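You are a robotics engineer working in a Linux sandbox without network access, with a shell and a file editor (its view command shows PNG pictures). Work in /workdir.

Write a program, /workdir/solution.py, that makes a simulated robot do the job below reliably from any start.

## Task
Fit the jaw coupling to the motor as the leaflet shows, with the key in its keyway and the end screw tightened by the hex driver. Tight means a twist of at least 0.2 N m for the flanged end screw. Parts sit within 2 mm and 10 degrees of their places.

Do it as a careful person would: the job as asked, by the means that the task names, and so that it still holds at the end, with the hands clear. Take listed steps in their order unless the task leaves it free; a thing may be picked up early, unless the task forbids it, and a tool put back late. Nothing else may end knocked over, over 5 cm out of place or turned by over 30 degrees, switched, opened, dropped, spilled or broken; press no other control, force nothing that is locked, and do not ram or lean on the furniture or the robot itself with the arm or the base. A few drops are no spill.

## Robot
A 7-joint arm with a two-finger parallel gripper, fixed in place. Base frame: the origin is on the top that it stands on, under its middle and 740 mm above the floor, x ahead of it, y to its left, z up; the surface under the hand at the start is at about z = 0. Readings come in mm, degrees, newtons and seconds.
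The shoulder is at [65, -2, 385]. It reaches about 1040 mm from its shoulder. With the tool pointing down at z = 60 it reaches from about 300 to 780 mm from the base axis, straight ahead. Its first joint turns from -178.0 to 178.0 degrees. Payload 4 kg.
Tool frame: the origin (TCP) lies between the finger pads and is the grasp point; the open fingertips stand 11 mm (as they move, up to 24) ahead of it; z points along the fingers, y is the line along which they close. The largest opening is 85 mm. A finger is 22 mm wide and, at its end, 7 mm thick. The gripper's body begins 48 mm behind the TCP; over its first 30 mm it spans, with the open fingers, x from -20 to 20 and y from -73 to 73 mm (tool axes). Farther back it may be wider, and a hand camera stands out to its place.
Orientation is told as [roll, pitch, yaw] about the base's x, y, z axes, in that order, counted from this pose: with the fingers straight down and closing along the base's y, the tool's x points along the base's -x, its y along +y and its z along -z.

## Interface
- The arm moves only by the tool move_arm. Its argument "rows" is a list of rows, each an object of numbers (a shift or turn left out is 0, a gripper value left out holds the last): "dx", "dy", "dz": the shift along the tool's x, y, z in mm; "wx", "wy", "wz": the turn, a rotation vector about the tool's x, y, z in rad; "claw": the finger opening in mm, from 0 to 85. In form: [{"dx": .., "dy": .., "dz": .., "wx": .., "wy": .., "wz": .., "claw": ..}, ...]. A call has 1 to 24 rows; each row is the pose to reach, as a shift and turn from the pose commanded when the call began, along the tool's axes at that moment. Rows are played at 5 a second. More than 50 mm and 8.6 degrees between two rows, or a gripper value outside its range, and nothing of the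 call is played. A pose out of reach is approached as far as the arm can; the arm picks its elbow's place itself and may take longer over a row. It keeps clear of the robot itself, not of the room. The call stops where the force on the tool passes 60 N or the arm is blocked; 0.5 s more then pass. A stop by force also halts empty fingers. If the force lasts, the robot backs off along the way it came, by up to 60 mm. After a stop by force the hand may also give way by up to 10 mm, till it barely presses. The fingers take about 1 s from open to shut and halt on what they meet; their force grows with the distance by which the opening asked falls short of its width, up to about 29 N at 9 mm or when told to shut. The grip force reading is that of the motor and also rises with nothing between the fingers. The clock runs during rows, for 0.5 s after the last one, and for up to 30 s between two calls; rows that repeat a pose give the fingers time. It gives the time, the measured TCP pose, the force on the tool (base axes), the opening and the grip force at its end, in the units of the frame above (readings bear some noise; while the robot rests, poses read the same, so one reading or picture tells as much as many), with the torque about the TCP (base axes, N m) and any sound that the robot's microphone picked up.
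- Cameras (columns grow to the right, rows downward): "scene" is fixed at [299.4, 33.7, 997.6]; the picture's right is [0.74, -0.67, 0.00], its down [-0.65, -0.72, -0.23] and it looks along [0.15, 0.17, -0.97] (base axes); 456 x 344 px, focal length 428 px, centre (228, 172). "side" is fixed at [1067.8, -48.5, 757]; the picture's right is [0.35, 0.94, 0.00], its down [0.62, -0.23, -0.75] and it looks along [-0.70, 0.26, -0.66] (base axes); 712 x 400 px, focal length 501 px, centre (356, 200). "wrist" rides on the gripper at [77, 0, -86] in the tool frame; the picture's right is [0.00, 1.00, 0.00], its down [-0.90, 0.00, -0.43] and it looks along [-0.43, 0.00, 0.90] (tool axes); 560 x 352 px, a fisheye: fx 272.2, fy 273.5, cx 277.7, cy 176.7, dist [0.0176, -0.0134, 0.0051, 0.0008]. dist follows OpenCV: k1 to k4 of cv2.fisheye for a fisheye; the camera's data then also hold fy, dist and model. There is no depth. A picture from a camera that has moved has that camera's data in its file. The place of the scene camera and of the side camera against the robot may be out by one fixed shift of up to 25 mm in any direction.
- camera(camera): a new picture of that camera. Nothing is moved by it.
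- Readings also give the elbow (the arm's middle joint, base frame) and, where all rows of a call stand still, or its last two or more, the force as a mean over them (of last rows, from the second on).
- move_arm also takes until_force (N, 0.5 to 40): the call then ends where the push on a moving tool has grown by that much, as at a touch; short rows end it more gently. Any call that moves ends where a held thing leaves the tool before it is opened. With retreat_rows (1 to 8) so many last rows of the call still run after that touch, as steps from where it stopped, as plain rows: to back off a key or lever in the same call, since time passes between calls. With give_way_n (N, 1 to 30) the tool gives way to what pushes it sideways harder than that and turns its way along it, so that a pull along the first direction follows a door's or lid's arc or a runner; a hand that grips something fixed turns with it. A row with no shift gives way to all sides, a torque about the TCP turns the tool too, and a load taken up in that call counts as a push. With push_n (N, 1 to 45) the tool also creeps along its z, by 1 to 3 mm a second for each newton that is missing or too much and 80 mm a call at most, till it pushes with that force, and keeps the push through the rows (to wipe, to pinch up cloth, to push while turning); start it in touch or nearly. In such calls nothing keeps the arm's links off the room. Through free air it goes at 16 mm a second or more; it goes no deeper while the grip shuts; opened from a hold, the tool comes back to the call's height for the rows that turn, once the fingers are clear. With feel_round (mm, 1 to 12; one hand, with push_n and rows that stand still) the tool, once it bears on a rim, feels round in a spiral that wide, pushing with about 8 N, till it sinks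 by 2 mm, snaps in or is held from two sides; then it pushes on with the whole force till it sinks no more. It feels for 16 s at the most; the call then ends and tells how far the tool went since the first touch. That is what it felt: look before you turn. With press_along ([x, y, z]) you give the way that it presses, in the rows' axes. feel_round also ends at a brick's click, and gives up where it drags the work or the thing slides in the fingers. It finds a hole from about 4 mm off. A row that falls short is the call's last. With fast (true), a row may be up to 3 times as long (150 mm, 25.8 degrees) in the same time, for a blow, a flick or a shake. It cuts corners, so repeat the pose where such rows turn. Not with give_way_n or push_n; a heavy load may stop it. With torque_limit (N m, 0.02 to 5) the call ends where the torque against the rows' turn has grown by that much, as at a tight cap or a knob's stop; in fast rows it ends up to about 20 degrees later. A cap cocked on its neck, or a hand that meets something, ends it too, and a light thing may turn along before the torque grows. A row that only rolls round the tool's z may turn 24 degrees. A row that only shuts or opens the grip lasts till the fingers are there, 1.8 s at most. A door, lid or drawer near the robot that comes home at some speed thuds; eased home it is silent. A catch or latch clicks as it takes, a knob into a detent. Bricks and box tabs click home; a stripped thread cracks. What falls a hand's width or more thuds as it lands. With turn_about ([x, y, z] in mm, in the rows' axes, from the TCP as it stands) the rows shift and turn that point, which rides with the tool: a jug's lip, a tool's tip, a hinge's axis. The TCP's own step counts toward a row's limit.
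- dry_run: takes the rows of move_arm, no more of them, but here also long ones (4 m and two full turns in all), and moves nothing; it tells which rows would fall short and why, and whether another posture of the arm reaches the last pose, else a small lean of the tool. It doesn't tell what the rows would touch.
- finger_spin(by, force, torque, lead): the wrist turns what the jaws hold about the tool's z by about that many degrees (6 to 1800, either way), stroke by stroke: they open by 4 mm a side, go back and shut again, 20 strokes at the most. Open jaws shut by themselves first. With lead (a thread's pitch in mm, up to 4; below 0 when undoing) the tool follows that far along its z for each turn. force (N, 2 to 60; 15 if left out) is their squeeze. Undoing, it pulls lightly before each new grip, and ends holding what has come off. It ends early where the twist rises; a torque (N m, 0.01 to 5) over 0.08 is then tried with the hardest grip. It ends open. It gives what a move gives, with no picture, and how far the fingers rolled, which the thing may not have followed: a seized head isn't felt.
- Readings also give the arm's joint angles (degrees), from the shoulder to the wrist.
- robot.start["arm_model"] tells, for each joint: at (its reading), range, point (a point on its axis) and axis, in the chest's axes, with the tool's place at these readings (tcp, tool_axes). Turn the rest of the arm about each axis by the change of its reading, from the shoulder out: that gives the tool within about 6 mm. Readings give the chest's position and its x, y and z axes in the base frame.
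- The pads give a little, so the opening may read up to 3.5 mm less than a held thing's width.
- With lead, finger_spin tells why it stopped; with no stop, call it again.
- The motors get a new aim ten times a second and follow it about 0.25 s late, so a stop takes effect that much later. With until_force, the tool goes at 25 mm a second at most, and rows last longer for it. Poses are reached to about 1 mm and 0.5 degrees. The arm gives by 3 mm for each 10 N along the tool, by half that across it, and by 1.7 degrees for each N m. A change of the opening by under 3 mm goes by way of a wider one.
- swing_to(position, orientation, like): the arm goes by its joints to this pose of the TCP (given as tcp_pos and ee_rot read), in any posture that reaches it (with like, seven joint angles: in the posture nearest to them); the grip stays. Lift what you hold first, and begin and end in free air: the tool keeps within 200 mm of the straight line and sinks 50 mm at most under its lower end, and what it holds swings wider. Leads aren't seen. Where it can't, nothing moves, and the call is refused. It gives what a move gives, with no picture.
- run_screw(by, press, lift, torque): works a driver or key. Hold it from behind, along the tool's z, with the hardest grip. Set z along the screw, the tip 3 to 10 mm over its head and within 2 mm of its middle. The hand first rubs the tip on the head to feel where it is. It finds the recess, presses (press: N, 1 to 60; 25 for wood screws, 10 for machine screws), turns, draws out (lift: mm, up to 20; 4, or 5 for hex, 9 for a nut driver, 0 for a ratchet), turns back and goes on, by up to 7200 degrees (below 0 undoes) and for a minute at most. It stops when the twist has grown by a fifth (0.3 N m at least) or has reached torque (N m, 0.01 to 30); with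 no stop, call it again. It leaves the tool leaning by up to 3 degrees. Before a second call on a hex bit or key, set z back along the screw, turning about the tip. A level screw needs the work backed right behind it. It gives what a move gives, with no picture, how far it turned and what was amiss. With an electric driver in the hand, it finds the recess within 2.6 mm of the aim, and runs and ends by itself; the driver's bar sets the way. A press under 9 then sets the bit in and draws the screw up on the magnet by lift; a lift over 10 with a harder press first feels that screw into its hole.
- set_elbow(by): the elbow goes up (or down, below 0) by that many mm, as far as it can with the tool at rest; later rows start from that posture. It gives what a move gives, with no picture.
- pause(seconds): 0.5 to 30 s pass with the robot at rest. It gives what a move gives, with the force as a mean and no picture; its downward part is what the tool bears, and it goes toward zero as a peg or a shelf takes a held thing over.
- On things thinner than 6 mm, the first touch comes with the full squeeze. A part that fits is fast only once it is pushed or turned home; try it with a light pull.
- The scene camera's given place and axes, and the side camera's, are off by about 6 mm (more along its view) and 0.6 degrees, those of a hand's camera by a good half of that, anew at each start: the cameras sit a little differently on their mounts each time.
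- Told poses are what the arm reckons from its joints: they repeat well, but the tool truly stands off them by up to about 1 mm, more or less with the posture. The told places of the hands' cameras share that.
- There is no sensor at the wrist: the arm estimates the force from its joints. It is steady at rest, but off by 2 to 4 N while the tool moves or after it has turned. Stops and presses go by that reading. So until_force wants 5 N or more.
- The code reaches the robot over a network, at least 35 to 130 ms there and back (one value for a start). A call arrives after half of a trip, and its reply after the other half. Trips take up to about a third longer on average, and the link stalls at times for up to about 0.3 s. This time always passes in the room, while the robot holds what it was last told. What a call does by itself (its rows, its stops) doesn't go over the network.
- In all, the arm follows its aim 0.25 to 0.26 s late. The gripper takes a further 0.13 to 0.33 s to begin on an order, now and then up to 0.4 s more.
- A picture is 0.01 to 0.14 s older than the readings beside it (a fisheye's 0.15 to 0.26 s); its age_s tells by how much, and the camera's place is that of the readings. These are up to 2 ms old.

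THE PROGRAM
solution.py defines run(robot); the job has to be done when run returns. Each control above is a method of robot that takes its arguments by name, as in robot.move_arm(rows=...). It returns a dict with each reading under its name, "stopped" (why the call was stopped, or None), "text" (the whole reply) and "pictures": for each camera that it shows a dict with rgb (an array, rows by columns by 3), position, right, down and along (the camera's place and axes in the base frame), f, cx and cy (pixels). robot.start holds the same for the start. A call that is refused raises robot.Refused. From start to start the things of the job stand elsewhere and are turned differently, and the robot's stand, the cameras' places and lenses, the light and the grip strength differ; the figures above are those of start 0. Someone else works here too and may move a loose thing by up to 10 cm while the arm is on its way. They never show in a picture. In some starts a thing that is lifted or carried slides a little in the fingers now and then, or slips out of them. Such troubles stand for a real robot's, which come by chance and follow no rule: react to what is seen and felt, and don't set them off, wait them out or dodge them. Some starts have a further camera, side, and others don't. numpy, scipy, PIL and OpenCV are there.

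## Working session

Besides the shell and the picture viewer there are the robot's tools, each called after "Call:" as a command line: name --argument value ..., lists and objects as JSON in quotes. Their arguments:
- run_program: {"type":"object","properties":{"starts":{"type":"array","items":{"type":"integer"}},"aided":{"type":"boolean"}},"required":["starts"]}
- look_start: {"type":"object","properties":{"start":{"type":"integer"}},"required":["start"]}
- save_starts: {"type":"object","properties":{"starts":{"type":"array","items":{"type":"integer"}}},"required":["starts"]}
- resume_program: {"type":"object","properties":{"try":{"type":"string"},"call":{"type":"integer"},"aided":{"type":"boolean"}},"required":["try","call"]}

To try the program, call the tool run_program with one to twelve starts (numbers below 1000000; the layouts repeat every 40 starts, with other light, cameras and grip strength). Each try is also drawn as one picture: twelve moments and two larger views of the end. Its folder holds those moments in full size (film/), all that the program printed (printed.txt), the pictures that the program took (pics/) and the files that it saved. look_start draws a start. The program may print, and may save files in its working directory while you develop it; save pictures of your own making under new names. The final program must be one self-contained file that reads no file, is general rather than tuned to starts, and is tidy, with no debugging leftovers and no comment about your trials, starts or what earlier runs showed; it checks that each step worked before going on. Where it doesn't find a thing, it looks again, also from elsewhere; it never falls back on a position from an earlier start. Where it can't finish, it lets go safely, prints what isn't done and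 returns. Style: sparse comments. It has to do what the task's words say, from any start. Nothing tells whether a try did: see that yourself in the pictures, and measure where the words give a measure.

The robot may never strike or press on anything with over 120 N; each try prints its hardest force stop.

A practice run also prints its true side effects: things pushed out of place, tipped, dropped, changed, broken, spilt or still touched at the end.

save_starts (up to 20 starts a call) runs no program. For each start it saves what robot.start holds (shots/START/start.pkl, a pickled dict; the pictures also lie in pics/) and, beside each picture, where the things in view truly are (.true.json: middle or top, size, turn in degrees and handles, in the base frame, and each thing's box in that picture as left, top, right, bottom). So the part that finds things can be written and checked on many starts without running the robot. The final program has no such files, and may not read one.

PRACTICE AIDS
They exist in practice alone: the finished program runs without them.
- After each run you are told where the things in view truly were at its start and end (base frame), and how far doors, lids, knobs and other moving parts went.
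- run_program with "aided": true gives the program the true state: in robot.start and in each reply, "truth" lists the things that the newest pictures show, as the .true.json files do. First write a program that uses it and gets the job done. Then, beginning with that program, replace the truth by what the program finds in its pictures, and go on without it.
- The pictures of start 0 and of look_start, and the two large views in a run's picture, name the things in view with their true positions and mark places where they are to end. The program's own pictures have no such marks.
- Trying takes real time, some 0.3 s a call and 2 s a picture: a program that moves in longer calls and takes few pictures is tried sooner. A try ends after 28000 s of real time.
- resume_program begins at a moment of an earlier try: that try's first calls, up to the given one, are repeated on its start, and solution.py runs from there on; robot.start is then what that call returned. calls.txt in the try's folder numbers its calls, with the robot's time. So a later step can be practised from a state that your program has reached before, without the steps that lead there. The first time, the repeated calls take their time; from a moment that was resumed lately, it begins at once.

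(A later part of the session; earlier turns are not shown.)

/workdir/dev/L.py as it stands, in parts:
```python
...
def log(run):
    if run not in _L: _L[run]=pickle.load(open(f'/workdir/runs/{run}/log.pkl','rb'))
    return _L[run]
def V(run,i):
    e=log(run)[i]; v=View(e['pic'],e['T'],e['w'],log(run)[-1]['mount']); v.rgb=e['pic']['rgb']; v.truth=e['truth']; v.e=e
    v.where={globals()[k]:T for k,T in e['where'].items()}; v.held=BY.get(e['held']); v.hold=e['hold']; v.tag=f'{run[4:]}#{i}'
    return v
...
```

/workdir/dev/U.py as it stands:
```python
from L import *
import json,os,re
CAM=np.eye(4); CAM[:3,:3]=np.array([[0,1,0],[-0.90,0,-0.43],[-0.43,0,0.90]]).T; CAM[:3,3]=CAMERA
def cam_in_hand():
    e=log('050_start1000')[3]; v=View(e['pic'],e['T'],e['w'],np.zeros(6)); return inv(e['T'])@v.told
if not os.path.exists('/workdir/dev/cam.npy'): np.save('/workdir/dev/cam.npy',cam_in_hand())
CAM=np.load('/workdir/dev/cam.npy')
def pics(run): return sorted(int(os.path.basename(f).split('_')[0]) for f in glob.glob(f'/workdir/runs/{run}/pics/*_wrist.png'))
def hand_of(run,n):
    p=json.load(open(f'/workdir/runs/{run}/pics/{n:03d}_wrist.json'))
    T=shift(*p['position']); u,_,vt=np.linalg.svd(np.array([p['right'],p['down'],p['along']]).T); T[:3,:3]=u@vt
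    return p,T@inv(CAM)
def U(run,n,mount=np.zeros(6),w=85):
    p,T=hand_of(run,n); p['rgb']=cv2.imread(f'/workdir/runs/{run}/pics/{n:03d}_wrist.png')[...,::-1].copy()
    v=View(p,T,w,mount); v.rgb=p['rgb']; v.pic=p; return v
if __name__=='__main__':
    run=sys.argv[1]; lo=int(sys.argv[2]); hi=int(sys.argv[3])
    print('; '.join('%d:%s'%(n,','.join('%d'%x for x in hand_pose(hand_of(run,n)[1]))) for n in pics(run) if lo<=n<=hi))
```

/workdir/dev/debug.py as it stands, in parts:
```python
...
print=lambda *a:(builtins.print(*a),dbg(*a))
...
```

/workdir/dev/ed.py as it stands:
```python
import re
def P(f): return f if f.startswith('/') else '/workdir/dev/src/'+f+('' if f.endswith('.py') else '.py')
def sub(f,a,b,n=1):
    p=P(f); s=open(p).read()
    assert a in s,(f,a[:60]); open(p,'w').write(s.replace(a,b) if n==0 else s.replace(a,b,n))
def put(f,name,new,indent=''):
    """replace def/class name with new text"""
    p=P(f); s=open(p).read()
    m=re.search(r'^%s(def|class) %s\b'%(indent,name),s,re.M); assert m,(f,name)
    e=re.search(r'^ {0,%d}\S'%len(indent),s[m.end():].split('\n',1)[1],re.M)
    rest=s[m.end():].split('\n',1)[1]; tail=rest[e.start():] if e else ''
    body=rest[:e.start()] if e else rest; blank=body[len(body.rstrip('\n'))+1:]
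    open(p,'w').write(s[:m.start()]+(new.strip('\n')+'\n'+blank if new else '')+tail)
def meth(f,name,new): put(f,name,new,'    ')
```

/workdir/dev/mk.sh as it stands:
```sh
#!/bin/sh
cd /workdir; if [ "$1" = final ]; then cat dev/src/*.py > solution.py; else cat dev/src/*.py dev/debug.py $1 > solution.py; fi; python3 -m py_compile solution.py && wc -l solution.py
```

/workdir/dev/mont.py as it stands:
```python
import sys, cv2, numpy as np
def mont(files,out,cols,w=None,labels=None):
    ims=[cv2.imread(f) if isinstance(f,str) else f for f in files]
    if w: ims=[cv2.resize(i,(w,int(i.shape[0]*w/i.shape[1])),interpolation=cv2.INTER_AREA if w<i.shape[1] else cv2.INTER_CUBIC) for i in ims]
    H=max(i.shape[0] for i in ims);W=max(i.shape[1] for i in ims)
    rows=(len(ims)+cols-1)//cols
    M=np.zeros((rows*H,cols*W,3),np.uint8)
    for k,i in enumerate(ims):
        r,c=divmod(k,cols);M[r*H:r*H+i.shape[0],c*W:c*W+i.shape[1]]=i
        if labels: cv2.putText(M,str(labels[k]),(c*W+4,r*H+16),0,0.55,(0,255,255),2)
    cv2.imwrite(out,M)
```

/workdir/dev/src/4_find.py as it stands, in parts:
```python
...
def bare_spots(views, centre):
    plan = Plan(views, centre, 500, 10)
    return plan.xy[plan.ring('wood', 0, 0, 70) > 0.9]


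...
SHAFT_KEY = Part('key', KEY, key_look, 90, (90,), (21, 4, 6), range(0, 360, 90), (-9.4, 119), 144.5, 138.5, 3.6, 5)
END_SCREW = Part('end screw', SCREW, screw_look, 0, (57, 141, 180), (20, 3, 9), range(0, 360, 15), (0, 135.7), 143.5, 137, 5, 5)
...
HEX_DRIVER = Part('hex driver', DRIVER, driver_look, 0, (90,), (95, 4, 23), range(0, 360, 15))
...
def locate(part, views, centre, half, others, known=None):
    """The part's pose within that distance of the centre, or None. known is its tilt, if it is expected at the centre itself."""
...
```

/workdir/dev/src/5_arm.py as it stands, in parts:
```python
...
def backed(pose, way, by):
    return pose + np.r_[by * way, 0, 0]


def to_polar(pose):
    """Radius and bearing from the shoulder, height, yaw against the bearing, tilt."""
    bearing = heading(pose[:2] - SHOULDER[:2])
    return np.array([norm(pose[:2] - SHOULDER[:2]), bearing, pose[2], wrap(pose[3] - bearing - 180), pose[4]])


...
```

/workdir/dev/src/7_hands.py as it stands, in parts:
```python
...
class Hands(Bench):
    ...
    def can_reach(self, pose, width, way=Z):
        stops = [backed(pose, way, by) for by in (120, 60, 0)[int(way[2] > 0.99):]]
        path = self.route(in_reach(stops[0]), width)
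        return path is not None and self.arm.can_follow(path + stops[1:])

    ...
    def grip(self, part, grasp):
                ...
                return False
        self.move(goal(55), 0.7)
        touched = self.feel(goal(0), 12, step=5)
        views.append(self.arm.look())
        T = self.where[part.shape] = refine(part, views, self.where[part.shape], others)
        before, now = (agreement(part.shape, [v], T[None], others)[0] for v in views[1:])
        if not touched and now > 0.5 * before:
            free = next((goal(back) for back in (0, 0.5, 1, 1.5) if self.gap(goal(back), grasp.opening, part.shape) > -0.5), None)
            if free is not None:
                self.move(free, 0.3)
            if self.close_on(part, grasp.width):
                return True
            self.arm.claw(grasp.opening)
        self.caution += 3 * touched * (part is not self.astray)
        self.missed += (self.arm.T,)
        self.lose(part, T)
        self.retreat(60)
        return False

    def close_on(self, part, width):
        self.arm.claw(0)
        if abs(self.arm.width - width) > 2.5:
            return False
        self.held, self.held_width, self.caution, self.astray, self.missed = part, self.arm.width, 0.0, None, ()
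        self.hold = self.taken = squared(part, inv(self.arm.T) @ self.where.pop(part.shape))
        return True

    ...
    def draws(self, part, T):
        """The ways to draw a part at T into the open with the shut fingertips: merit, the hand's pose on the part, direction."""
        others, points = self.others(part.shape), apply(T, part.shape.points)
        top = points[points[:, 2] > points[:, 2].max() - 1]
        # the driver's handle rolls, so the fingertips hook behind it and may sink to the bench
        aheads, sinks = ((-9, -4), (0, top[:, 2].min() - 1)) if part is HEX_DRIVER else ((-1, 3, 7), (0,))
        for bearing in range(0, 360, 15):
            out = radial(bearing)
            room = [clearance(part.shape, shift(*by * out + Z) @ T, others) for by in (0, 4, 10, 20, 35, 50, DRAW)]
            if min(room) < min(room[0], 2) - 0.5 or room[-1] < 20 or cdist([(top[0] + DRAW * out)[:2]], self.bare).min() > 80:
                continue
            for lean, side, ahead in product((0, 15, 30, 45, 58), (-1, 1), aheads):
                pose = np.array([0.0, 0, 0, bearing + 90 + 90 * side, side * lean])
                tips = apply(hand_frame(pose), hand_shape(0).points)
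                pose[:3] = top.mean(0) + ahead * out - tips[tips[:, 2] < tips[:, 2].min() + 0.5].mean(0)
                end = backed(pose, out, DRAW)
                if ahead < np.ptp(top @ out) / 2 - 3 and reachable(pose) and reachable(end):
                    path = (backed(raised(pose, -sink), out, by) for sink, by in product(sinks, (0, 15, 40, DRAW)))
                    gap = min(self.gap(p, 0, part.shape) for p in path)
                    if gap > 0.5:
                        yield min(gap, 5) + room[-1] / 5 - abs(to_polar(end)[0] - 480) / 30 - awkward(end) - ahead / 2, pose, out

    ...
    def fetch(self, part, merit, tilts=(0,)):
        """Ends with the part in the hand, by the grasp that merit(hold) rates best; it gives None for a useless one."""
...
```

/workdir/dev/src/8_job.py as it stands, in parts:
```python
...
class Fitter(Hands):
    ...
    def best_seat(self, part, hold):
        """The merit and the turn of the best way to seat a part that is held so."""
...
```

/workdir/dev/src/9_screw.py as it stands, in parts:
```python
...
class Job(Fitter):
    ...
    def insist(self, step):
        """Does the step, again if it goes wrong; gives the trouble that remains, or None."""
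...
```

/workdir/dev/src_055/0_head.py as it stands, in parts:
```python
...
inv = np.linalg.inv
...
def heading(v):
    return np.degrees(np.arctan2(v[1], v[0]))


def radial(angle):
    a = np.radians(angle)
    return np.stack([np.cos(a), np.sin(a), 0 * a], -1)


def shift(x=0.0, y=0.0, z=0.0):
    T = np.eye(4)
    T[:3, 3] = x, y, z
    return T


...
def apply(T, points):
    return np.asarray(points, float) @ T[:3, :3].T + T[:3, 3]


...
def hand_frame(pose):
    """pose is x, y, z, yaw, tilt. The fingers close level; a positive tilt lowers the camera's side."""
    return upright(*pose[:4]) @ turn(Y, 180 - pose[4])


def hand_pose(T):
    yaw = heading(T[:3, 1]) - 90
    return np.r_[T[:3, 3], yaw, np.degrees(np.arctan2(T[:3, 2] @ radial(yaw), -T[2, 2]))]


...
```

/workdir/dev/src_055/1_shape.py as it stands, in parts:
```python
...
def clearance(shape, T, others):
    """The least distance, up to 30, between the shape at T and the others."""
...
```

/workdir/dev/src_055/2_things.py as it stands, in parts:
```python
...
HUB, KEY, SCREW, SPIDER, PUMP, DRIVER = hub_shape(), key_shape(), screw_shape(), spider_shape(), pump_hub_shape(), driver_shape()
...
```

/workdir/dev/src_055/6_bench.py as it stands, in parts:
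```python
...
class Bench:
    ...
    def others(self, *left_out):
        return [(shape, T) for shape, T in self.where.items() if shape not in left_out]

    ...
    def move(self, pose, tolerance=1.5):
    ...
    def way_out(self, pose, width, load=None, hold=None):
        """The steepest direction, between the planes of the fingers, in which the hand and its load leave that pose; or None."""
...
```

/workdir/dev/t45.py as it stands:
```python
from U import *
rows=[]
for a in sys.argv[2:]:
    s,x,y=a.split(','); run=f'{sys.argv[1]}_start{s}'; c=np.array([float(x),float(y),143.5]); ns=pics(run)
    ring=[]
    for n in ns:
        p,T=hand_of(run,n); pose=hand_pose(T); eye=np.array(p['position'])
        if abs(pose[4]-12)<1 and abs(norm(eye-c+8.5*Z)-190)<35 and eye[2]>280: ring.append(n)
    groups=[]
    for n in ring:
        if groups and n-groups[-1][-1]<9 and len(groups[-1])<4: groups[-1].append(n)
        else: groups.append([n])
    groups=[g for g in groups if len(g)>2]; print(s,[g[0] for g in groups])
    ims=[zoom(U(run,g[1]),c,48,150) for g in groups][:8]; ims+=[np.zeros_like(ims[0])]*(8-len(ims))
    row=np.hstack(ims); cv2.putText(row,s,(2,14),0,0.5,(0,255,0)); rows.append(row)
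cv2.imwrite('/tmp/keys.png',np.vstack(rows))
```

```bash
cd /workdir/dev; cat > p6.py <<'E'
from ed import *
sub('7_hands','''            if free is not None:
                self.move(free, 0.3)
''','''            if free is not None:
                self.move(backed(free, self.free_side(part), 1), 0.3)
''')
sub('7_hands','''    def close_on(self, part, width):''','''    def free_side(self, part):
        """The side toward which the closing pads may push a part that touches something on its other side, or zero."""
        T, across = self.where[part.shape], self.arm.T[:3, 1]
        left, right = (clearance(part.shape, shift(*by * across) @ T, self.others(part.shape)) for by in (2, -2))
        return across * np.sign(left - right) * (min(left, right) < -1 and max(left, right) > 0.5)

    def close_on(self, part, width):''')
sub('7_hands','''        # the driver's handle rolls, so the fingertips hook behind it and may sink to the bench
        aheads, sinks = ((-9, -4), (0, top[:, 2].min() - 1)) if part is HEX_DRIVER else ((-1, 3, 7), (0,))
''','''        aheads = (-1, 3, 7) if part is SHAFT_KEY else (-9, -4, -1)  # what rolls is hooked from behind
        sinks = (0, top[:, 2].min() - 1) if part is HEX_DRIVER else (0,)
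''')
sub('7_hands','if ahead < np.ptp(top @ out) / 2 - 3 and','if ahead < max(np.ptp(top @ out) / 2 - 3, 0) and')
E
python3 p6.py; python3 - <<'E'
from L import *
class Fake:
    def __init__(s,pose): s.pose=pose; s.width=85; s.T=hand_frame(pose)
    def can_follow(s,p): return True
Lg=log('059_start2644'); j=Job.__new__(Job); j.held=j.hold=j.astray=None
j.bare=bare_spots([V('059_start2644',i) for i in range(14)],np.array([240,537,0.]))
e=next(e for e in Lg if e['ctx'][-1:]==['grip:end screw'] and e['T'][2,3]<50); j.where={globals()[k]:T for k,T in e['where'].items()}; j.arm=Fake(hand_pose(e['T']))
print(j.free_side(END_SCREW),[clearance(SCREW,shift(*by*j.arm.T[:3,1])@j.where[SCREW],j.others(SCREW)) for by in (2,0,-2)])
for i in (51,57,60):
    views=[V('059_start2644',k) for k in range(i-2,i+1)]; j.where={globals()[k]:T for k,T in Lg[i]['where'].items()}; j.where.pop(SCREW,None)
    T=j.where[SCREW]=locate(END_SCREW,views,np.array([415,675,10.]),100,j.others()); j.arm=Fake(hand_pose(Lg[i]['T']))
    ds=sorted(j.draws(END_SCREW,T),key=lambda d:-d[0]); ok=[d for d in ds[:20] if (w:=j.way_out(d[1],0,SCREW,inv(hand_frame(d[1]))@T)) is not None and j.can_reach(d[1],0,w)]
    print(apply(T,SCREW.middle).round(),T[:3,2],clearance(SCREW,T,j.others(SCREW)),len(ds),len(ok),ok and (to_polar(ok[0][1]).round(),heading(ok[0][2])))
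    print([(b,[round(clearance(SCREW,shift(*by*radial(b)+Z)@T,j.others(SCREW)),1) for by in (0,4,10,20,70)],round(cdist([(T[:3,3]+70*radial(b))[:2]],j.bare).min())) for b in (180,195,210,225)])
E
cat > x_s.py <<'E'

def _run(robot):
    job=Job(robot); job.insist(job.find_all); job.before=[],{}
    job.insist(lambda:job.fetch(END_SCREW,lambda hold:job.best_seat(END_SCREW,hold)[0]))
E
./mk.sh /workdir/dev/x_s.py
```

```text
[-0.87  0.5  -0.  ] [np.float64(-2.5497489023611735), np.float64(-0.6018423260913295), np.float64(1.331919946192551)]
[423. 680.   8.] [0.12 0.83 0.54] 0.03868086286415462 13 13 (array([773.,  62.,  48., -47., -30.]), np.float64(-165.00000000000003))
[(180, [np.float64(0.2), np.float64(2.6), np.float64(5.9), np.float64(10.7), 30.0], 4), (195, [np.float64(0.2), np.float64(1.8), np.float64(3.8), np.float64(8.3), np.float64(27.4)], 14), (210, [np.float64(0.2), np.float64(1.0), np.float64(2.3), np.float64(4.7), np.float64(14.7)], 23), (225, [np.float64(0.2), np.float64(0.3), np.float64(0.4), np.float64(0.7), np.float64(2.0)], 41)]
[419. 684.   9.] [0.8  0.25 0.54] 0.08497879872165015 10 10 (array([775.,  62.,  48., -47., -30.]), np.float64(-165.00000000000003))
[(180, [np.float64(0.1), np.float64(3.0), np.float64(6.1), np.float64(11.7), 30.0], 4), (195, [np.float64(0.1), np.float64(2.1), np.float64(4.3), np.float64(8.4), np.float64(28.7)], 5), (210, [np.float64(0.1), np.float64(1.2), np.float64(2.7), np.float64(5.0), np.float64(15.4)], 10), (225, [np.float64(0.1), np.float64(0.2), np.float64(0.4), np.float64(0.7), np.float64(2.3)], 26)]
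[419. 684.   9.] [0.82 0.17 0.54] -0.026504787810537778 10 10 (array([775.,  62.,  48., -47., -30.]), np.float64(-165.00000000000003))
[(180, [np.float64(-0.0), np.float64(2.6), np.float64(5.5), np.float64(11.3), 30.0], 5), (195, [np.float64(-0.0), np.float64(2.1), np.float64(4.4), np.float64(8.1), np.float64(27.7)], 4), (210, [np.float64(-0.0), np.float64(1.1), np.float64(2.9), np.float64(5.3), np.float64(15.2)], 9), (225, [np.float64(-0.0), np.float64(0.1), np.float64(0.3), np.float64(0.6), np.float64(1.9)], 25)]
2207 solution.py
```

Call:
run_program --starts '[2364,2644,2724,2764,2804,2844]' --aided true

```text
start 2364: the program ran to its end; ended at 285 s after 220 calls; force stops 0; side effects: wc screw is still touched; picture: runs/060_start2364/film.png
truly, at the start (base frame, mm): motor hub middle [331.0, 406.0, 20.0], turned 173.0 degrees; shaft key middle [402.0, 549.0, 12.0], turned 105.0 degrees; coupling spider middle [117.0, 580.0, 8.0], turned -113.0 degrees; pump hub middle [77.0, 432.0, 20.0], turned -167.0 degrees; flanged end screw middle [408.0, 657.0, 11.0], turned -72.0 degrees
truly, at the end (base frame, mm): motor hub middle [331.0, 406.0, 20.0], turned 173.0 degrees; shaft key middle [402.0, 549.0, 12.0], turned 105.0 degrees; coupling spider middle [117.0, 580.0, 8.0], turned -113.0 degrees; pump hub middle [77.0, 432.0, 20.0], turned -167.0 degrees; flanged end screw middle [472.0, 478.0, 11.0], turned -45.0 degrees; parts block middle [450.0, 666.0, 17.0], turned 47.0 degrees; hex driver middle [488.0, 706.0, 71.0], turned 47.0 degrees

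start 2644: the program ran to its end; ended at 347 s after 248 calls; force stops 0; side effects: wc screw is still touched; picture: runs/060_start2644/film.png
truly, at the start (base frame, mm): motor hub middle [331.0, 406.0, 20.0], turned 173.0 degrees; shaft key middle [402.0, 549.0, 12.0], turned 105.0 degrees; coupling spider middle [117.0, 580.0, 8.0], turned -113.0 degrees; pump hub middle [77.0, 432.0, 20.0], turned -167.0 degrees; flanged end screw middle [408.0, 657.0, 11.0], turned -72.0 degrees
truly, at the end (base frame, mm): motor hub middle [331.0, 406.0, 20.0], turned 173.0 degrees; shaft key middle [402.0, 549.0, 12.0], turned 105.0 degrees; coupling spider middle [117.0, 580.0, 8.0], turned -113.0 degrees; pump hub middle [77.0, 432.0, 20.0], turned -167.0 degrees; flanged end screw middle [492.0, 397.0, 11.0], turned 75.0 degrees; parts block middle [452.0, 664.0, 17.0], turned 48.0 degrees; hex driver middle [489.0, 705.0, 71.0], turned 48.0 degrees

start 2724: the program ran to its end; ended at 143 s after 104 calls; force stops 0; side effects: wc screw is still touched; picture: runs/060_start2724/film.png
truly, at the start (base frame, mm): motor hub middle [331.0, 406.0, 20.0], turned 173.0 degrees; shaft key middle [402.0, 549.0, 12.0], turned 105.0 degrees; coupling spider middle [117.0, 580.0, 8.0], turned -113.0 degrees; pump hub middle [77.0, 432.0, 20.0], turned -167.0 degrees; flanged end screw middle [408.0, 657.0, 11.0], turned -72.0 degrees
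truly, at the end (base frame, mm): motor hub middle [331.0, 406.0, 20.0], turned 173.0 degrees; shaft key middle [402.0, 549.0, 12.0], turned 105.0 degrees; coupling spider middle [117.0, 580.0, 8.0], turned -113.0 degrees; pump hub middle [77.0, 432.0, 20.0], turned -167.0 degrees; flanged end screw middle [469.0, 498.0, 11.0], turned -74.0 degrees; parts block middle [450.0, 666.0, 17.0], turned 47.0 degrees; hex driver middle [488.0, 706.0, 71.0], turned 47.0 degrees

start 2764: the program ran to its end; ended at 137 s after 102 calls; force stops 0; side effects: wc screw is still touched; picture: runs/060_start2764/film.png
truly, at the start (base frame, mm): motor hub middle [331.0, 406.0, 20.0], turned 173.0 degrees; shaft key middle [402.0, 549.0, 12.0], turned 105.0 degrees; coupling spider middle [117.0, 580.0, 8.0], turned -113.0 degrees; pump hub middle [77.0, 432.0, 20.0], turned -167.0 degrees; flanged end screw middle [408.0, 657.0, 11.0], turned -72.0 degrees
truly, at the end (base frame, mm): motor hub middle [331.0, 406.0, 20.0], turned 173.0 degrees; shaft key middle [402.0, 549.0, 12.0], turned 105.0 degrees; coupling spider middle [117.0, 580.0, 8.0], turned -113.0 degrees; pump hub middle [77.0, 432.0, 20.0], turned -167.0 degrees; flanged end screw middle [463.0, 499.0, 11.0], turned -107.0 degrees; parts block middle [451.0, 666.0, 17.0], turned 47.0 degrees; hex driver middle [488.0, 706.0, 71.0], turned 47.0 degrees

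start 2804: the program ran to its end; ended at 206 s after 161 calls; force stops 0; side effects: wc screw is still touched; picture: runs/060_start2804/film.png
truly, at the start (base frame, mm): motor hub middle [331.0, 406.0, 20.0], turned 173.0 degrees; shaft key middle [402.0, 549.0, 12.0], turned 105.0 degrees; coupling spider middle [117.0, 580.0, 8.0], turned -113.0 degrees; pump hub middle [77.0, 432.0, 20.0], turned -167.0 degrees; flanged end screw middle [408.0, 657.0, 11.0], turned -72.0 degrees
truly, at the end (base frame, mm): motor hub middle [331.0, 406.0, 20.0], turned 173.0 degrees; shaft key middle [402.0, 549.0, 12.0], turned 105.0 degrees; coupling spider middle [117.0, 580.0, 8.0], turned -113.0 degrees; pump hub middle [77.0, 432.0, 20.0], turned -167.0 degrees; flanged end screw middle [463.0, 502.0, 11.0], turned -105.0 degrees; parts block middle [451.0, 666.0, 17.0], turned 47.0 degrees; hex driver middle [488.0, 706.0, 71.0], turned 47.0 degrees

start 2844: the program ran to its end; ended at 135 s after 103 calls; force stops 0; side effects: wc screw is still touched; picture: runs/060_start2844/film.png
truly, at the start (base frame, mm): motor hub middle [331.0, 406.0, 20.0], turned 173.0 degrees; shaft key middle [402.0, 549.0, 12.0], turned 105.0 degrees; coupling spider middle [117.0, 580.0, 8.0], turned -113.0 degrees; pump hub middle [77.0, 432.0, 20.0], turned -167.0 degrees; flanged end screw middle [408.0, 657.0, 11.0], turned -72.0 degrees; hex driver middle [488.0, 706.0, 71.0], turned 47.0 degrees
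truly, at the end (base frame, mm): motor hub middle [331.0, 406.0, 20.0], turned 173.0 degrees; shaft key middle [402.0, 549.0, 12.0], turned 105.0 degrees; coupling spider middle [117.0, 580.0, 8.0], turned -113.0 degrees; pump hub middle [77.0, 432.0, 20.0], turned -167.0 degrees; flanged end screw middle [472.0, 499.0, 11.0], turned -74.0 degrees; parts block middle [451.0, 665.0, 17.0], turned 47.0 degrees; hex driver middle [488.0, 706.0, 71.0], turned 47.0 degrees
```

```bash
cd /workdir; for s in 2364 2644 2724 2764 2804 2844; do echo == $s; grep -E "CRASH|draw_clear|odd_grasp|STOP|TROUBLE|<examine|<grip|<inspect" runs/060_start$s/dbg.txt | sed 's/  */ /g; s/array//g' | cut -c1-110 | head -14; done
```

```text
== 2364
 77 109 <grip False polar [745. 62. 105. -2. -8.] w 16.0/16
 89 123 <examine #19 True err[-1.2 -0.6 0.6] yaw0 tilt 57/56
 90 123 <odd_grasp (0.35, ([754., 63., 34., 47., -30.]), 10, 6)
 107 144 <grip True polar [752. 63. 33. 42. -30.] w 9.5/17
 114 152 <inspect_hold #23 hold [-27.18 -0.04 19.72] pitch 87.1 err[ 0.5 -1.5 0.3] yaw0 tilt 57/56 a0.37
 138 180 <grip True polar [639. 51. 33. 10. 0.] w 23.1/40
 143 187 <inspect_hold #27 hold [-12.82 -0.22 30.67] pitch 57.1 err[ 2.8 -1.1 -0. ] yaw0 tilt 0/1 a0.87
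 165 215 STOP move_arm stopped in row 1: the held thing left the tool; the commanded pose is now the measured 
 167 218 <grip False polar [630. 51. 101. -6. -0.] w 32.0/32
 179 231 <examine #33 True err[-1.5 -1.6 0.6] yaw0 tilt 57/56
 196 252 <grip True polar [637. 48. 33. -65. 0.] w 23.1/40
 201 260 <inspect_hold #37 hold [-13.23 -0.15 30.6 ] pitch 57.0 err[ 1.9 -1.1 -0.2] yaw0 tilt 0/1 a0.87
 220 285 <grip True polar [630. 49. 43. -4. 0.] w 8.3/32
== 2644
 75 109 STOP move_arm stopped in row 1: the held thing left the tool; the commanded pose is now the measured o
 77 111 <grip False polar [746. 62. 105. -2. -8.] w 15.8/16
 89 126 <examine #19 True err[0.5 0.2 0.7] yaw0 tilt 57/56
 90 126 <odd_grasp (0.35, ([744., 63., 34., 67., -30.]), 19, 7)
 96 135 <grip False polar [744. 63. 94. 68. -30.] w 25.7/25
 97 135 <odd_grasp (0.35, ([743., 63., 34., 67., -30.]), 19, 6)
 116 158 <grip False polar [747. 63. 105. 69. -31.] w 26.1/25
 129 176 <examine #27 True err[-0.9 2.1 -3.3] yaw0 tilt 57/90
 135 196 <draw_clear (True, ([714., 67., 116., -52., -30.]))
 147 209 <examine #30 True err[0.2 0.5 0.9] yaw0 tilt 141/141
 163 229 <grip True polar [699. 66. 30. -20. -15.] w 23.8/31
 168 235 <inspect_hold #34 hold [12.51 0.15 13.1 ] pitch -125.9 err[0.5 0.6 0.8] yaw0 tilt 141/140 a0.70
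 193 265 <grip True polar [620. 51. 26. 2. -45.] w 23.1/40
 198 274 <inspect_hold #38 hold [14.01 0.19 21.31] pitch -96.0 err[-0.6 -0.3 -0.1] yaw0 tilt 57/57 a0.54
== 2724
 75 108 <grip True polar [746. 62. 44. -2. -8.] w 9.6/32
 82 116 <inspect_hold #17 hold [-8.3 0.02 43.4 ] pitch 8.1 err[-0.7 -0.3 0.1] yaw0 tilt 0/3 a0.70
 104 143 <grip True polar [645. 51. 43. -5. -0.] w 9.9/32
== 2764
 75 104 <grip True polar [747. 62. 45. -2. -8.] w 9.6/16
 80 111 <inspect_hold #17 hold [-9.53 -0.06 43.8 ] pitch 8.0 err[0.3 0. 0.4] yaw0 tilt 0/1 a0.78
 102 137 <grip True polar [643. 51. 43. -6. 0.] w 8.8/32
== 2804
 75 105 <grip True polar [745. 62. 44. -2. -8.] w 9.6/16
 81 112 <inspect_hold #17 hold [-8.27 -0.05 43.22] pitch 8.1 err[ 0.2 -0.3 0.1] yaw0 tilt 0/1 a0.76
 101 135 <grip False polar [643. 51. 103. -6. -0.] w 32.4/32
 113 148 <examine #23 True err[ 0.2 -0.7 0.6] yaw0 tilt 57/56
 132 168 <grip True polar [651. 56. 33. 74. -0.] w 23.1/40
 138 177 <inspect_hold #27 hold [-14.2 -0.17 30.57] pitch 57.2 err[ 1. -0.4 -0.2] yaw0 tilt 0/2 a0.84
 161 206 <grip True polar [644. 51. 43. -6. -0.] w 8.5/32
== 2844
 77 106 <grip True polar [746. 62. 45. -2. -8.] w 9.6/16
 82 111 <inspect_hold #17 hold [-8.58 -0. 43.96] pitch 7.6 err[ 0.4 -0.5 -0.2] yaw0 tilt 0/4 a0.68
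 103 135 <grip True polar [646. 51. 42. -6. -0.] w 9.9/32
```

```bash
cd /workdir/dev; cat mk.sh; ./mk.sh final; cd ..; md5sum solution.py dev/solution_055.py; wc solution.py; awk 'length>130' solution.py | wc -l; python3 -m pyflakes solution.py 2>&1 | head; diff dev/solution_055.py solution.py
```

```text
#!/bin/sh
cd /workdir; if [ "$1" = final ]; then cat dev/src/*.py > solution.py; else cat dev/src/*.py dev/debug.py $1 > solution.py; fi; python3 -m py_compile solution.py && wc -l solution.py
2108 solution.py
f03c7f3f585898bf26c3a3a448710c6e  solution.py
faca67b62766895a245e0c10d6d75cbb  dev/solution_055.py
 2108 12677 99895 solution.py
0
python3.13: No module named pyflakes
1391c1391,1392
<             pose = np.r_[apply(T, height * Z) - (fingertip(width) - depth) * hand_frame([0, 0, 0, yaw, tilt])[:3, 2], yaw, tilt]
---
>             aside = -6 * np.sign(tilt) * over_flange  # the low corner of leaning pads comes near the head
>             pose = np.r_[apply(hand_frame([*apply(T, height * Z), yaw, tilt]), [aside, 0, depth - fingertip(width)]), yaw, tilt]
1468c1469
<                 self.move(free, 0.3)
---
>                 self.move(backed(free, self.free_side(part), 1), 0.3)
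1477a1479,1484
>     def free_side(self, part):
>         """The side toward which the closing pads may push a part that touches something on its other side, or zero."""
>         T, across = self.where[part.shape], self.arm.T[:3, 1]
>         left, right = (clearance(part.shape, shift(*by * across) @ T, self.others(part.shape)) for by in (2, -2))
>         return across * np.sign(left - right) * (min(left, right) < -1 and max(left, right) > 0.5)
> 
1566,1567c1573,1574
<         small = part in (SHAFT_KEY, END_SCREW) and apply(T, part.shape.middle)[2] < 25
<         if small and len(self.missed) > 1 and self.draw_clear(part, T):
---
>         slim = part in (SHAFT_KEY, END_SCREW, HEX_DRIVER) and apply(T, part.shape.middle)[2] < 25
>         if slim and len(self.missed) > 1 and self.draw_clear(part, T):
1576c1583
<         if small and self.draw_clear(part, T):
---
>         if part is END_SCREW and self.move_anyhow(part, T, 0.35):
1578,1580c1585
<         if grasp := self.odd_grasp(part, T, 0.35) or self.odd_grasp(part, T, 1.0):
<             if self.grip(part, grasp) and self.comes_free(grasp.way):
<                 self.lay_down()
---
>         if slim and self.draw_clear(part, T) or any(self.move_anyhow(part, T, slant) for slant in (0.35, 1.0)):
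1589a1595,1601
>     def move_anyhow(self, part, T, most_slant):
>         """Takes the part to a free spot by a grasp of any kind; False if there is none."""
>         grasp = self.odd_grasp(part, T, most_slant)
>         if grasp and self.grip(part, grasp) and self.comes_free(grasp.way):
>             self.lay_down()
>         return grasp is not None
> 
1591c1603
<         """The ways to draw a part at T into the open under the shut fingertips: merit, the hand's pose on the part, direction."""
---
>         """The ways to draw a part at T into the open with the shut fingertips: merit, the hand's pose on the part, direction."""
1593a1606,1607
>         aheads = (-1, 3, 7) if part is SHAFT_KEY else (-9, -4, -1)  # what rolls is hooked from behind
>         sinks = (0, top[:, 2].min() - 1) if part is HEX_DRIVER else (0,)
1597c1611
<             if min(room) < min(room[0], 2) - 0.5 or room[-1] < 20 or cdist([(top[0] + DRAW * out)[:2]], self.bare).min() > 50:
---
>             if min(room) < min(room[0], 2) - 0.5 or room[-1] < 20 or cdist([(top[0] + DRAW * out)[:2]], self.bare).min() > 80:
1599c1613
<             for lean, side, ahead in product((0, 15, 30, 45, 58), (-1, 1), (-1, 3, 7)):
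---
>             for lean, side, ahead in product((0, 15, 30, 45, 58), (-1, 1), aheads):
1604,1605c1618,1620
<                 if ahead < np.ptp(top @ out) / 2 - 3 and reachable(pose) and reachable(end):
<                     gap = min(self.gap(backed(pose, out, by), 0, part.shape) for by in (0, 15, 40, DRAW))
---
>                 if ahead < max(np.ptp(top @ out) / 2 - 3, 0) and reachable(pose) and reachable(end):
>                     path = (backed(raised(pose, -sink), out, by) for sink, by in product(sinks, (0, 15, 40, DRAW)))
>                     gap = min(self.gap(p, 0, part.shape) for p in path)
1607c1622
<                         yield min(gap, 5) + room[-1] / 5 - abs(to_polar(end)[0] - 480) / 60 - awkward(end) - ahead / 2, pose, out
---
>                         yield min(gap, 5) + room[-1] / 5 - abs(to_polar(end)[0] - 480) / 30 - awkward(end) - ahead / 2, pose, out
1610c1625
<         """Draws a small part that the fingers cannot get round into the open; False if there is no way to."""
---
>         """Draws a part that the fingers cannot get round into the open; False if there is no way to."""
1657c1672
<         for rest in stable + [grounded(part.shape, hand_frame([0, 0, 0, 0, tilt]) @ hold) for tilt in tilts]:
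---
>         for i, rest in enumerate(stable + [grounded(part.shape, hand_frame([0, 0, 0, 0, tilt]) @ hold) for tilt in tilts]):
1660c1675,1678
<                     return self.put_down(goal)
---
>                     self.put_down(goal)
>                     if i >= len(stable):
>                         self.lose(part, goal)
>                     return
```

```bash
cd /workdir/dev; cp -r src src_061; cp ../solution.py solution_061.py; md5sum solution_061.py
```

```text
f03c7f3f585898bf26c3a3a448710c6e  solution_061.py
```

Call:
run_program --starts '[3003,3049,3095,3141,3187,3233]' --aided false

```text
start 3003: the program ran to its end; ended at 889 s after 679 calls; force stops 0; side effects: none; picture: runs/061_start3003/film.png
truly, at the start (base frame, mm): motor hub middle [686.0, 221.0, 20.0], turned -139.0 degrees; coupling spider middle [382.0, 134.0, 8.0], turned 83.0 degrees; pump hub middle [419.0, 279.0, 20.0], turned 52.0 degrees; flanged end screw middle [449.0, 0.0, 11.0], turned 71.0 degrees; hex driver middle [396.0, 0.0, 71.0], turned -145.0 degrees; parts block middle [441.0, 31.0, 17.0], turned -145.0 degrees; leaflet middle [755.0, -26.0, 133.0], turned -138.0 degrees
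truly, at the end (base frame, mm): motor hub middle [537.0, 170.0, 139.0], turned -134.0 degrees; coupling spider middle [538.0, 170.0, 152.0], turned 46.0 degrees; pump hub middle [538.0, 169.0, 165.0], turned -15.0 degrees; flanged end screw middle [537.0, 170.0, 141.0], turned -132.0 degrees; hex driver middle [398.0, 0.0, 71.0], turned -88.0 degrees; parts block middle [442.0, 31.0, 17.0], turned -145.0 degrees; leaflet middle [755.0, -26.0, 133.0], turned -138.0 degrees
Trouble: the end screw slipped out of the fingers.
The coupling is fitted and the end screw is tight.

start 3049: the program ran to its end; ended at 914 s after 671 calls; force stops 0; side effects: none; picture: runs/061_start3049/film.png
truly, at the start (base frame, mm): motor hub middle [500.0, -89.0, 20.0], turned 45.0 degrees; coupling spider middle [681.0, -196.0, 8.0], turned 46.0 degrees; pump hub middle [847.0, -132.0, 20.0], turned -77.0 degrees; flanged end screw middle [394.0, -147.0, 11.0], turned -159.0 degrees; hex driver middle [266.0, -257.0, 71.0], turned -155.0 degrees; leaflet middle [479.0, -500.0, 133.0], turned 179.0 degrees; parts block middle [316.0, -234.0, 17.0], turned -155.0 degrees; lid middle [70.0, -630.0, 153.0], turned -165.0 degrees
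truly, at the end (base frame, mm): motor hub middle [550.0, -210.0, 139.0], turned -180.0 degrees; coupling spider middle [550.0, -210.0, 152.0], turned 60.0 degrees; pump hub middle [551.0, -210.0, 165.0], turned -60.0 degrees; flanged end screw middle [550.0, -210.0, 141.0], turned -109.0 degrees; hex driver middle [266.0, -256.0, 71.0], turned -113.0 degrees; leaflet middle [479.0, -500.0, 133.0], turned 179.0 degrees; parts block middle [316.0, -235.0, 17.0], turned -155.0 degrees
The coupling is fitted and the end screw is tight.

start 3095: the program ran to its end; ended at 947 s after 712 calls; force stops 0; side effects: none; picture: runs/061_start3095/film.png
truly, at the start (base frame, mm): motor hub middle [824.0, 3.0, 20.0], turned 73.0 degrees; shaft key middle [526.0, 169.0, 12.0], turned 20.0 degrees; coupling spider middle [585.0, -114.0, 8.0], turned -158.0 degrees; pump hub middle [582.0, 158.0, 20.0], turned -177.0 degrees; flanged end screw middle [330.0, 151.0, 11.0], turned -149.0 degrees; hex driver middle [231.0, -42.0, 71.0], turned 157.0 degrees
truly, at the end (base frame, mm): motor hub middle [500.0, 40.0, 139.0], turned -179.0 degrees; shaft key middle [500.0, 50.0, 131.0], turned 0.0 degrees; coupling spider middle [500.0, 40.0, 152.0], turned -120.0 degrees; pump hub middle [500.0, 41.0, 165.0], turned -180.0 degrees; flanged end screw middle [500.0, 40.0, 141.0], turned 166.0 degrees; hex driver middle [233.0, -41.0, 71.0], turned -29.0 degrees; parts block middle [283.0, -63.0, 17.0], turned 157.0 degrees; leaflet middle [585.0, -294.0, 133.0], turned -174.0 degrees
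The coupling is fitted and the end screw is tight.

start 3141: the program ran to its end; ended at 942 s after 677 calls; force stops 0; side effects: none; picture: runs/061_start3141/film.png
truly, at the start (base frame, mm): motor hub middle [685.0, 332.0, 20.0], turned -123.0 degrees; shaft key middle [413.0, 210.0, 12.0], turned -73.0 degrees; coupling spider middle [756.0, 254.0, 8.0], turned -110.0 degrees; pump hub middle [658.0, 99.0, 20.0], turned -11.0 degrees; flanged end screw middle [371.0, 137.0, 11.0], turned 35.0 degrees; hex driver middle [433.0, 1.0, 71.0], turned -107.0 degrees; parts block middle [450.0, 54.0, 17.0], turned -107.0 degrees
truly, at the end (base frame, mm): motor hub middle [573.0, 205.0, 139.0], turned -135.0 degrees; coupling spider middle [573.0, 205.0, 152.0], turned -135.0 degrees; pump hub middle [573.0, 204.0, 165.0], turned -16.0 degrees; flanged end screw middle [573.0, 205.0, 141.0], turned 26.0 degrees; hex driver middle [434.0, 1.0, 71.0], turned -65.0 degrees; parts block middle [450.0, 53.0, 17.0], turned -107.0 degrees; leaflet middle [754.0, -92.0, 133.0], turned -147.0 degrees
The coupling is fitted and the end screw is tight.

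start 3187: the program ran to its end; ended at 971 s after 734 calls; force stops 0; side effects: none; picture: runs/061_start3187/film.png
truly, at the start (base frame, mm): motor hub middle [507.0, 26.0, 20.0], turned 172.0 degrees; shaft key middle [561.0, 113.0, 12.0], turned 46.0 degrees; coupling spider middle [377.0, 127.0, 8.0], turned -84.0 degrees; pump hub middle [415.0, 342.0, 20.0], turned -104.0 degrees; flanged end screw middle [810.0, 168.0, 11.0], turned -144.0 degrees; leaflet middle [609.0, 535.0, 133.0], turned 3.0 degrees
truly, at the end (base frame, mm): motor hub middle [550.0, 210.0, 139.0], turned 1.0 degrees; shaft key middle [550.0, 200.0, 131.0], turned 3.0 degrees; coupling spider middle [551.0, 210.0, 152.0], turned -60.0 degrees; pump hub middle [551.0, 210.0, 165.0], turned -120.0 degrees; flanged end screw middle [550.0, 210.0, 141.0], turned 129.0 degrees; hex driver middle [777.0, 242.0, 71.0], turned 114.0 degrees; parts block middle [727.0, 265.0, 17.0], turned -24.0 degrees; leaflet middle [609.0, 535.0, 133.0], turned 3.0 degrees
The coupling is fitted and the end screw is tight.

start 3233: the program ran to its end; ended at 916 s after 642 calls; force stops 0; side effects: none; picture: runs/061_start3233/film.png
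truly, at the start (base frame, mm): motor hub middle [655.0, 373.0, 20.0], turned 103.0 degrees; shaft key middle [522.0, -29.0, 12.0], turned 69.0 degrees; coupling spider middle [641.0, 69.0, 8.0], turned 173.0 degrees; pump hub middle [687.0, 288.0, 20.0], turned -135.0 degrees; flanged end screw middle [476.0, 86.0, 11.0], turned 7.0 degrees; hex driver middle [292.0, 2.0, 71.0], turned -131.0 degrees; parts block middle [328.0, 44.0, 17.0], turned -131.0 degrees; leaflet middle [796.0, -60.0, 133.0], turned -124.0 degrees
truly, at the end (base frame, mm): motor hub middle [538.0, 170.0, 139.0], turned -134.0 degrees; shaft key middle [531.0, 176.0, 131.0], turned 134.0 degrees; coupling spider middle [538.0, 169.0, 152.0], turned -135.0 degrees; pump hub middle [538.0, 170.0, 165.0], turned -135.0 degrees; flanged end screw middle [537.0, 170.0, 141.0], turned 135.0 degrees; hex driver middle [293.0, 1.0, 71.0], turned -91.0 degrees; leaflet middle [796.0, -60.0, 133.0], turned -124.0 degrees; parts block middle [329.0, 44.0, 17.0], turned -131.0 degrees
The coupling is fitted and the end screw is tight.
```

```bash
cd /workdir/dev; python3 t45.py 061 3003,537,170 3049,550,-210 3095,500,40 3141,573,205 3187,550,210 3233,538,170; for s in 3003 3049 3095 3141 3187 3233; do echo == $s; tail -5 ../runs/061_start$s/printed.txt; done
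```

```text
3003 [110, 172, 226, 374, 664, 717]
3049 [111, 173, 233, 290, 627, 710]
3095 [111, 207, 263, 318, 697, 752]
3141 [113, 225, 282, 338, 664, 718]
3187 [111, 178, 287, 373, 725, 774]
3233 [112, 174, 231, 289, 626, 681]
== 3003
Trouble: the end screw slipped out of the fingers.
The coupling is fitted and the end screw is tight.
== 3049
The coupling is fitted and the end screw is tight.
== 3095
The coupling is fitted and the end screw is tight.
== 3141
The coupling is fitted and the end screw is tight.
== 3187
The coupling is fitted and the end screw is tight.
== 3233
The coupling is fitted and the end screw is tight.
```

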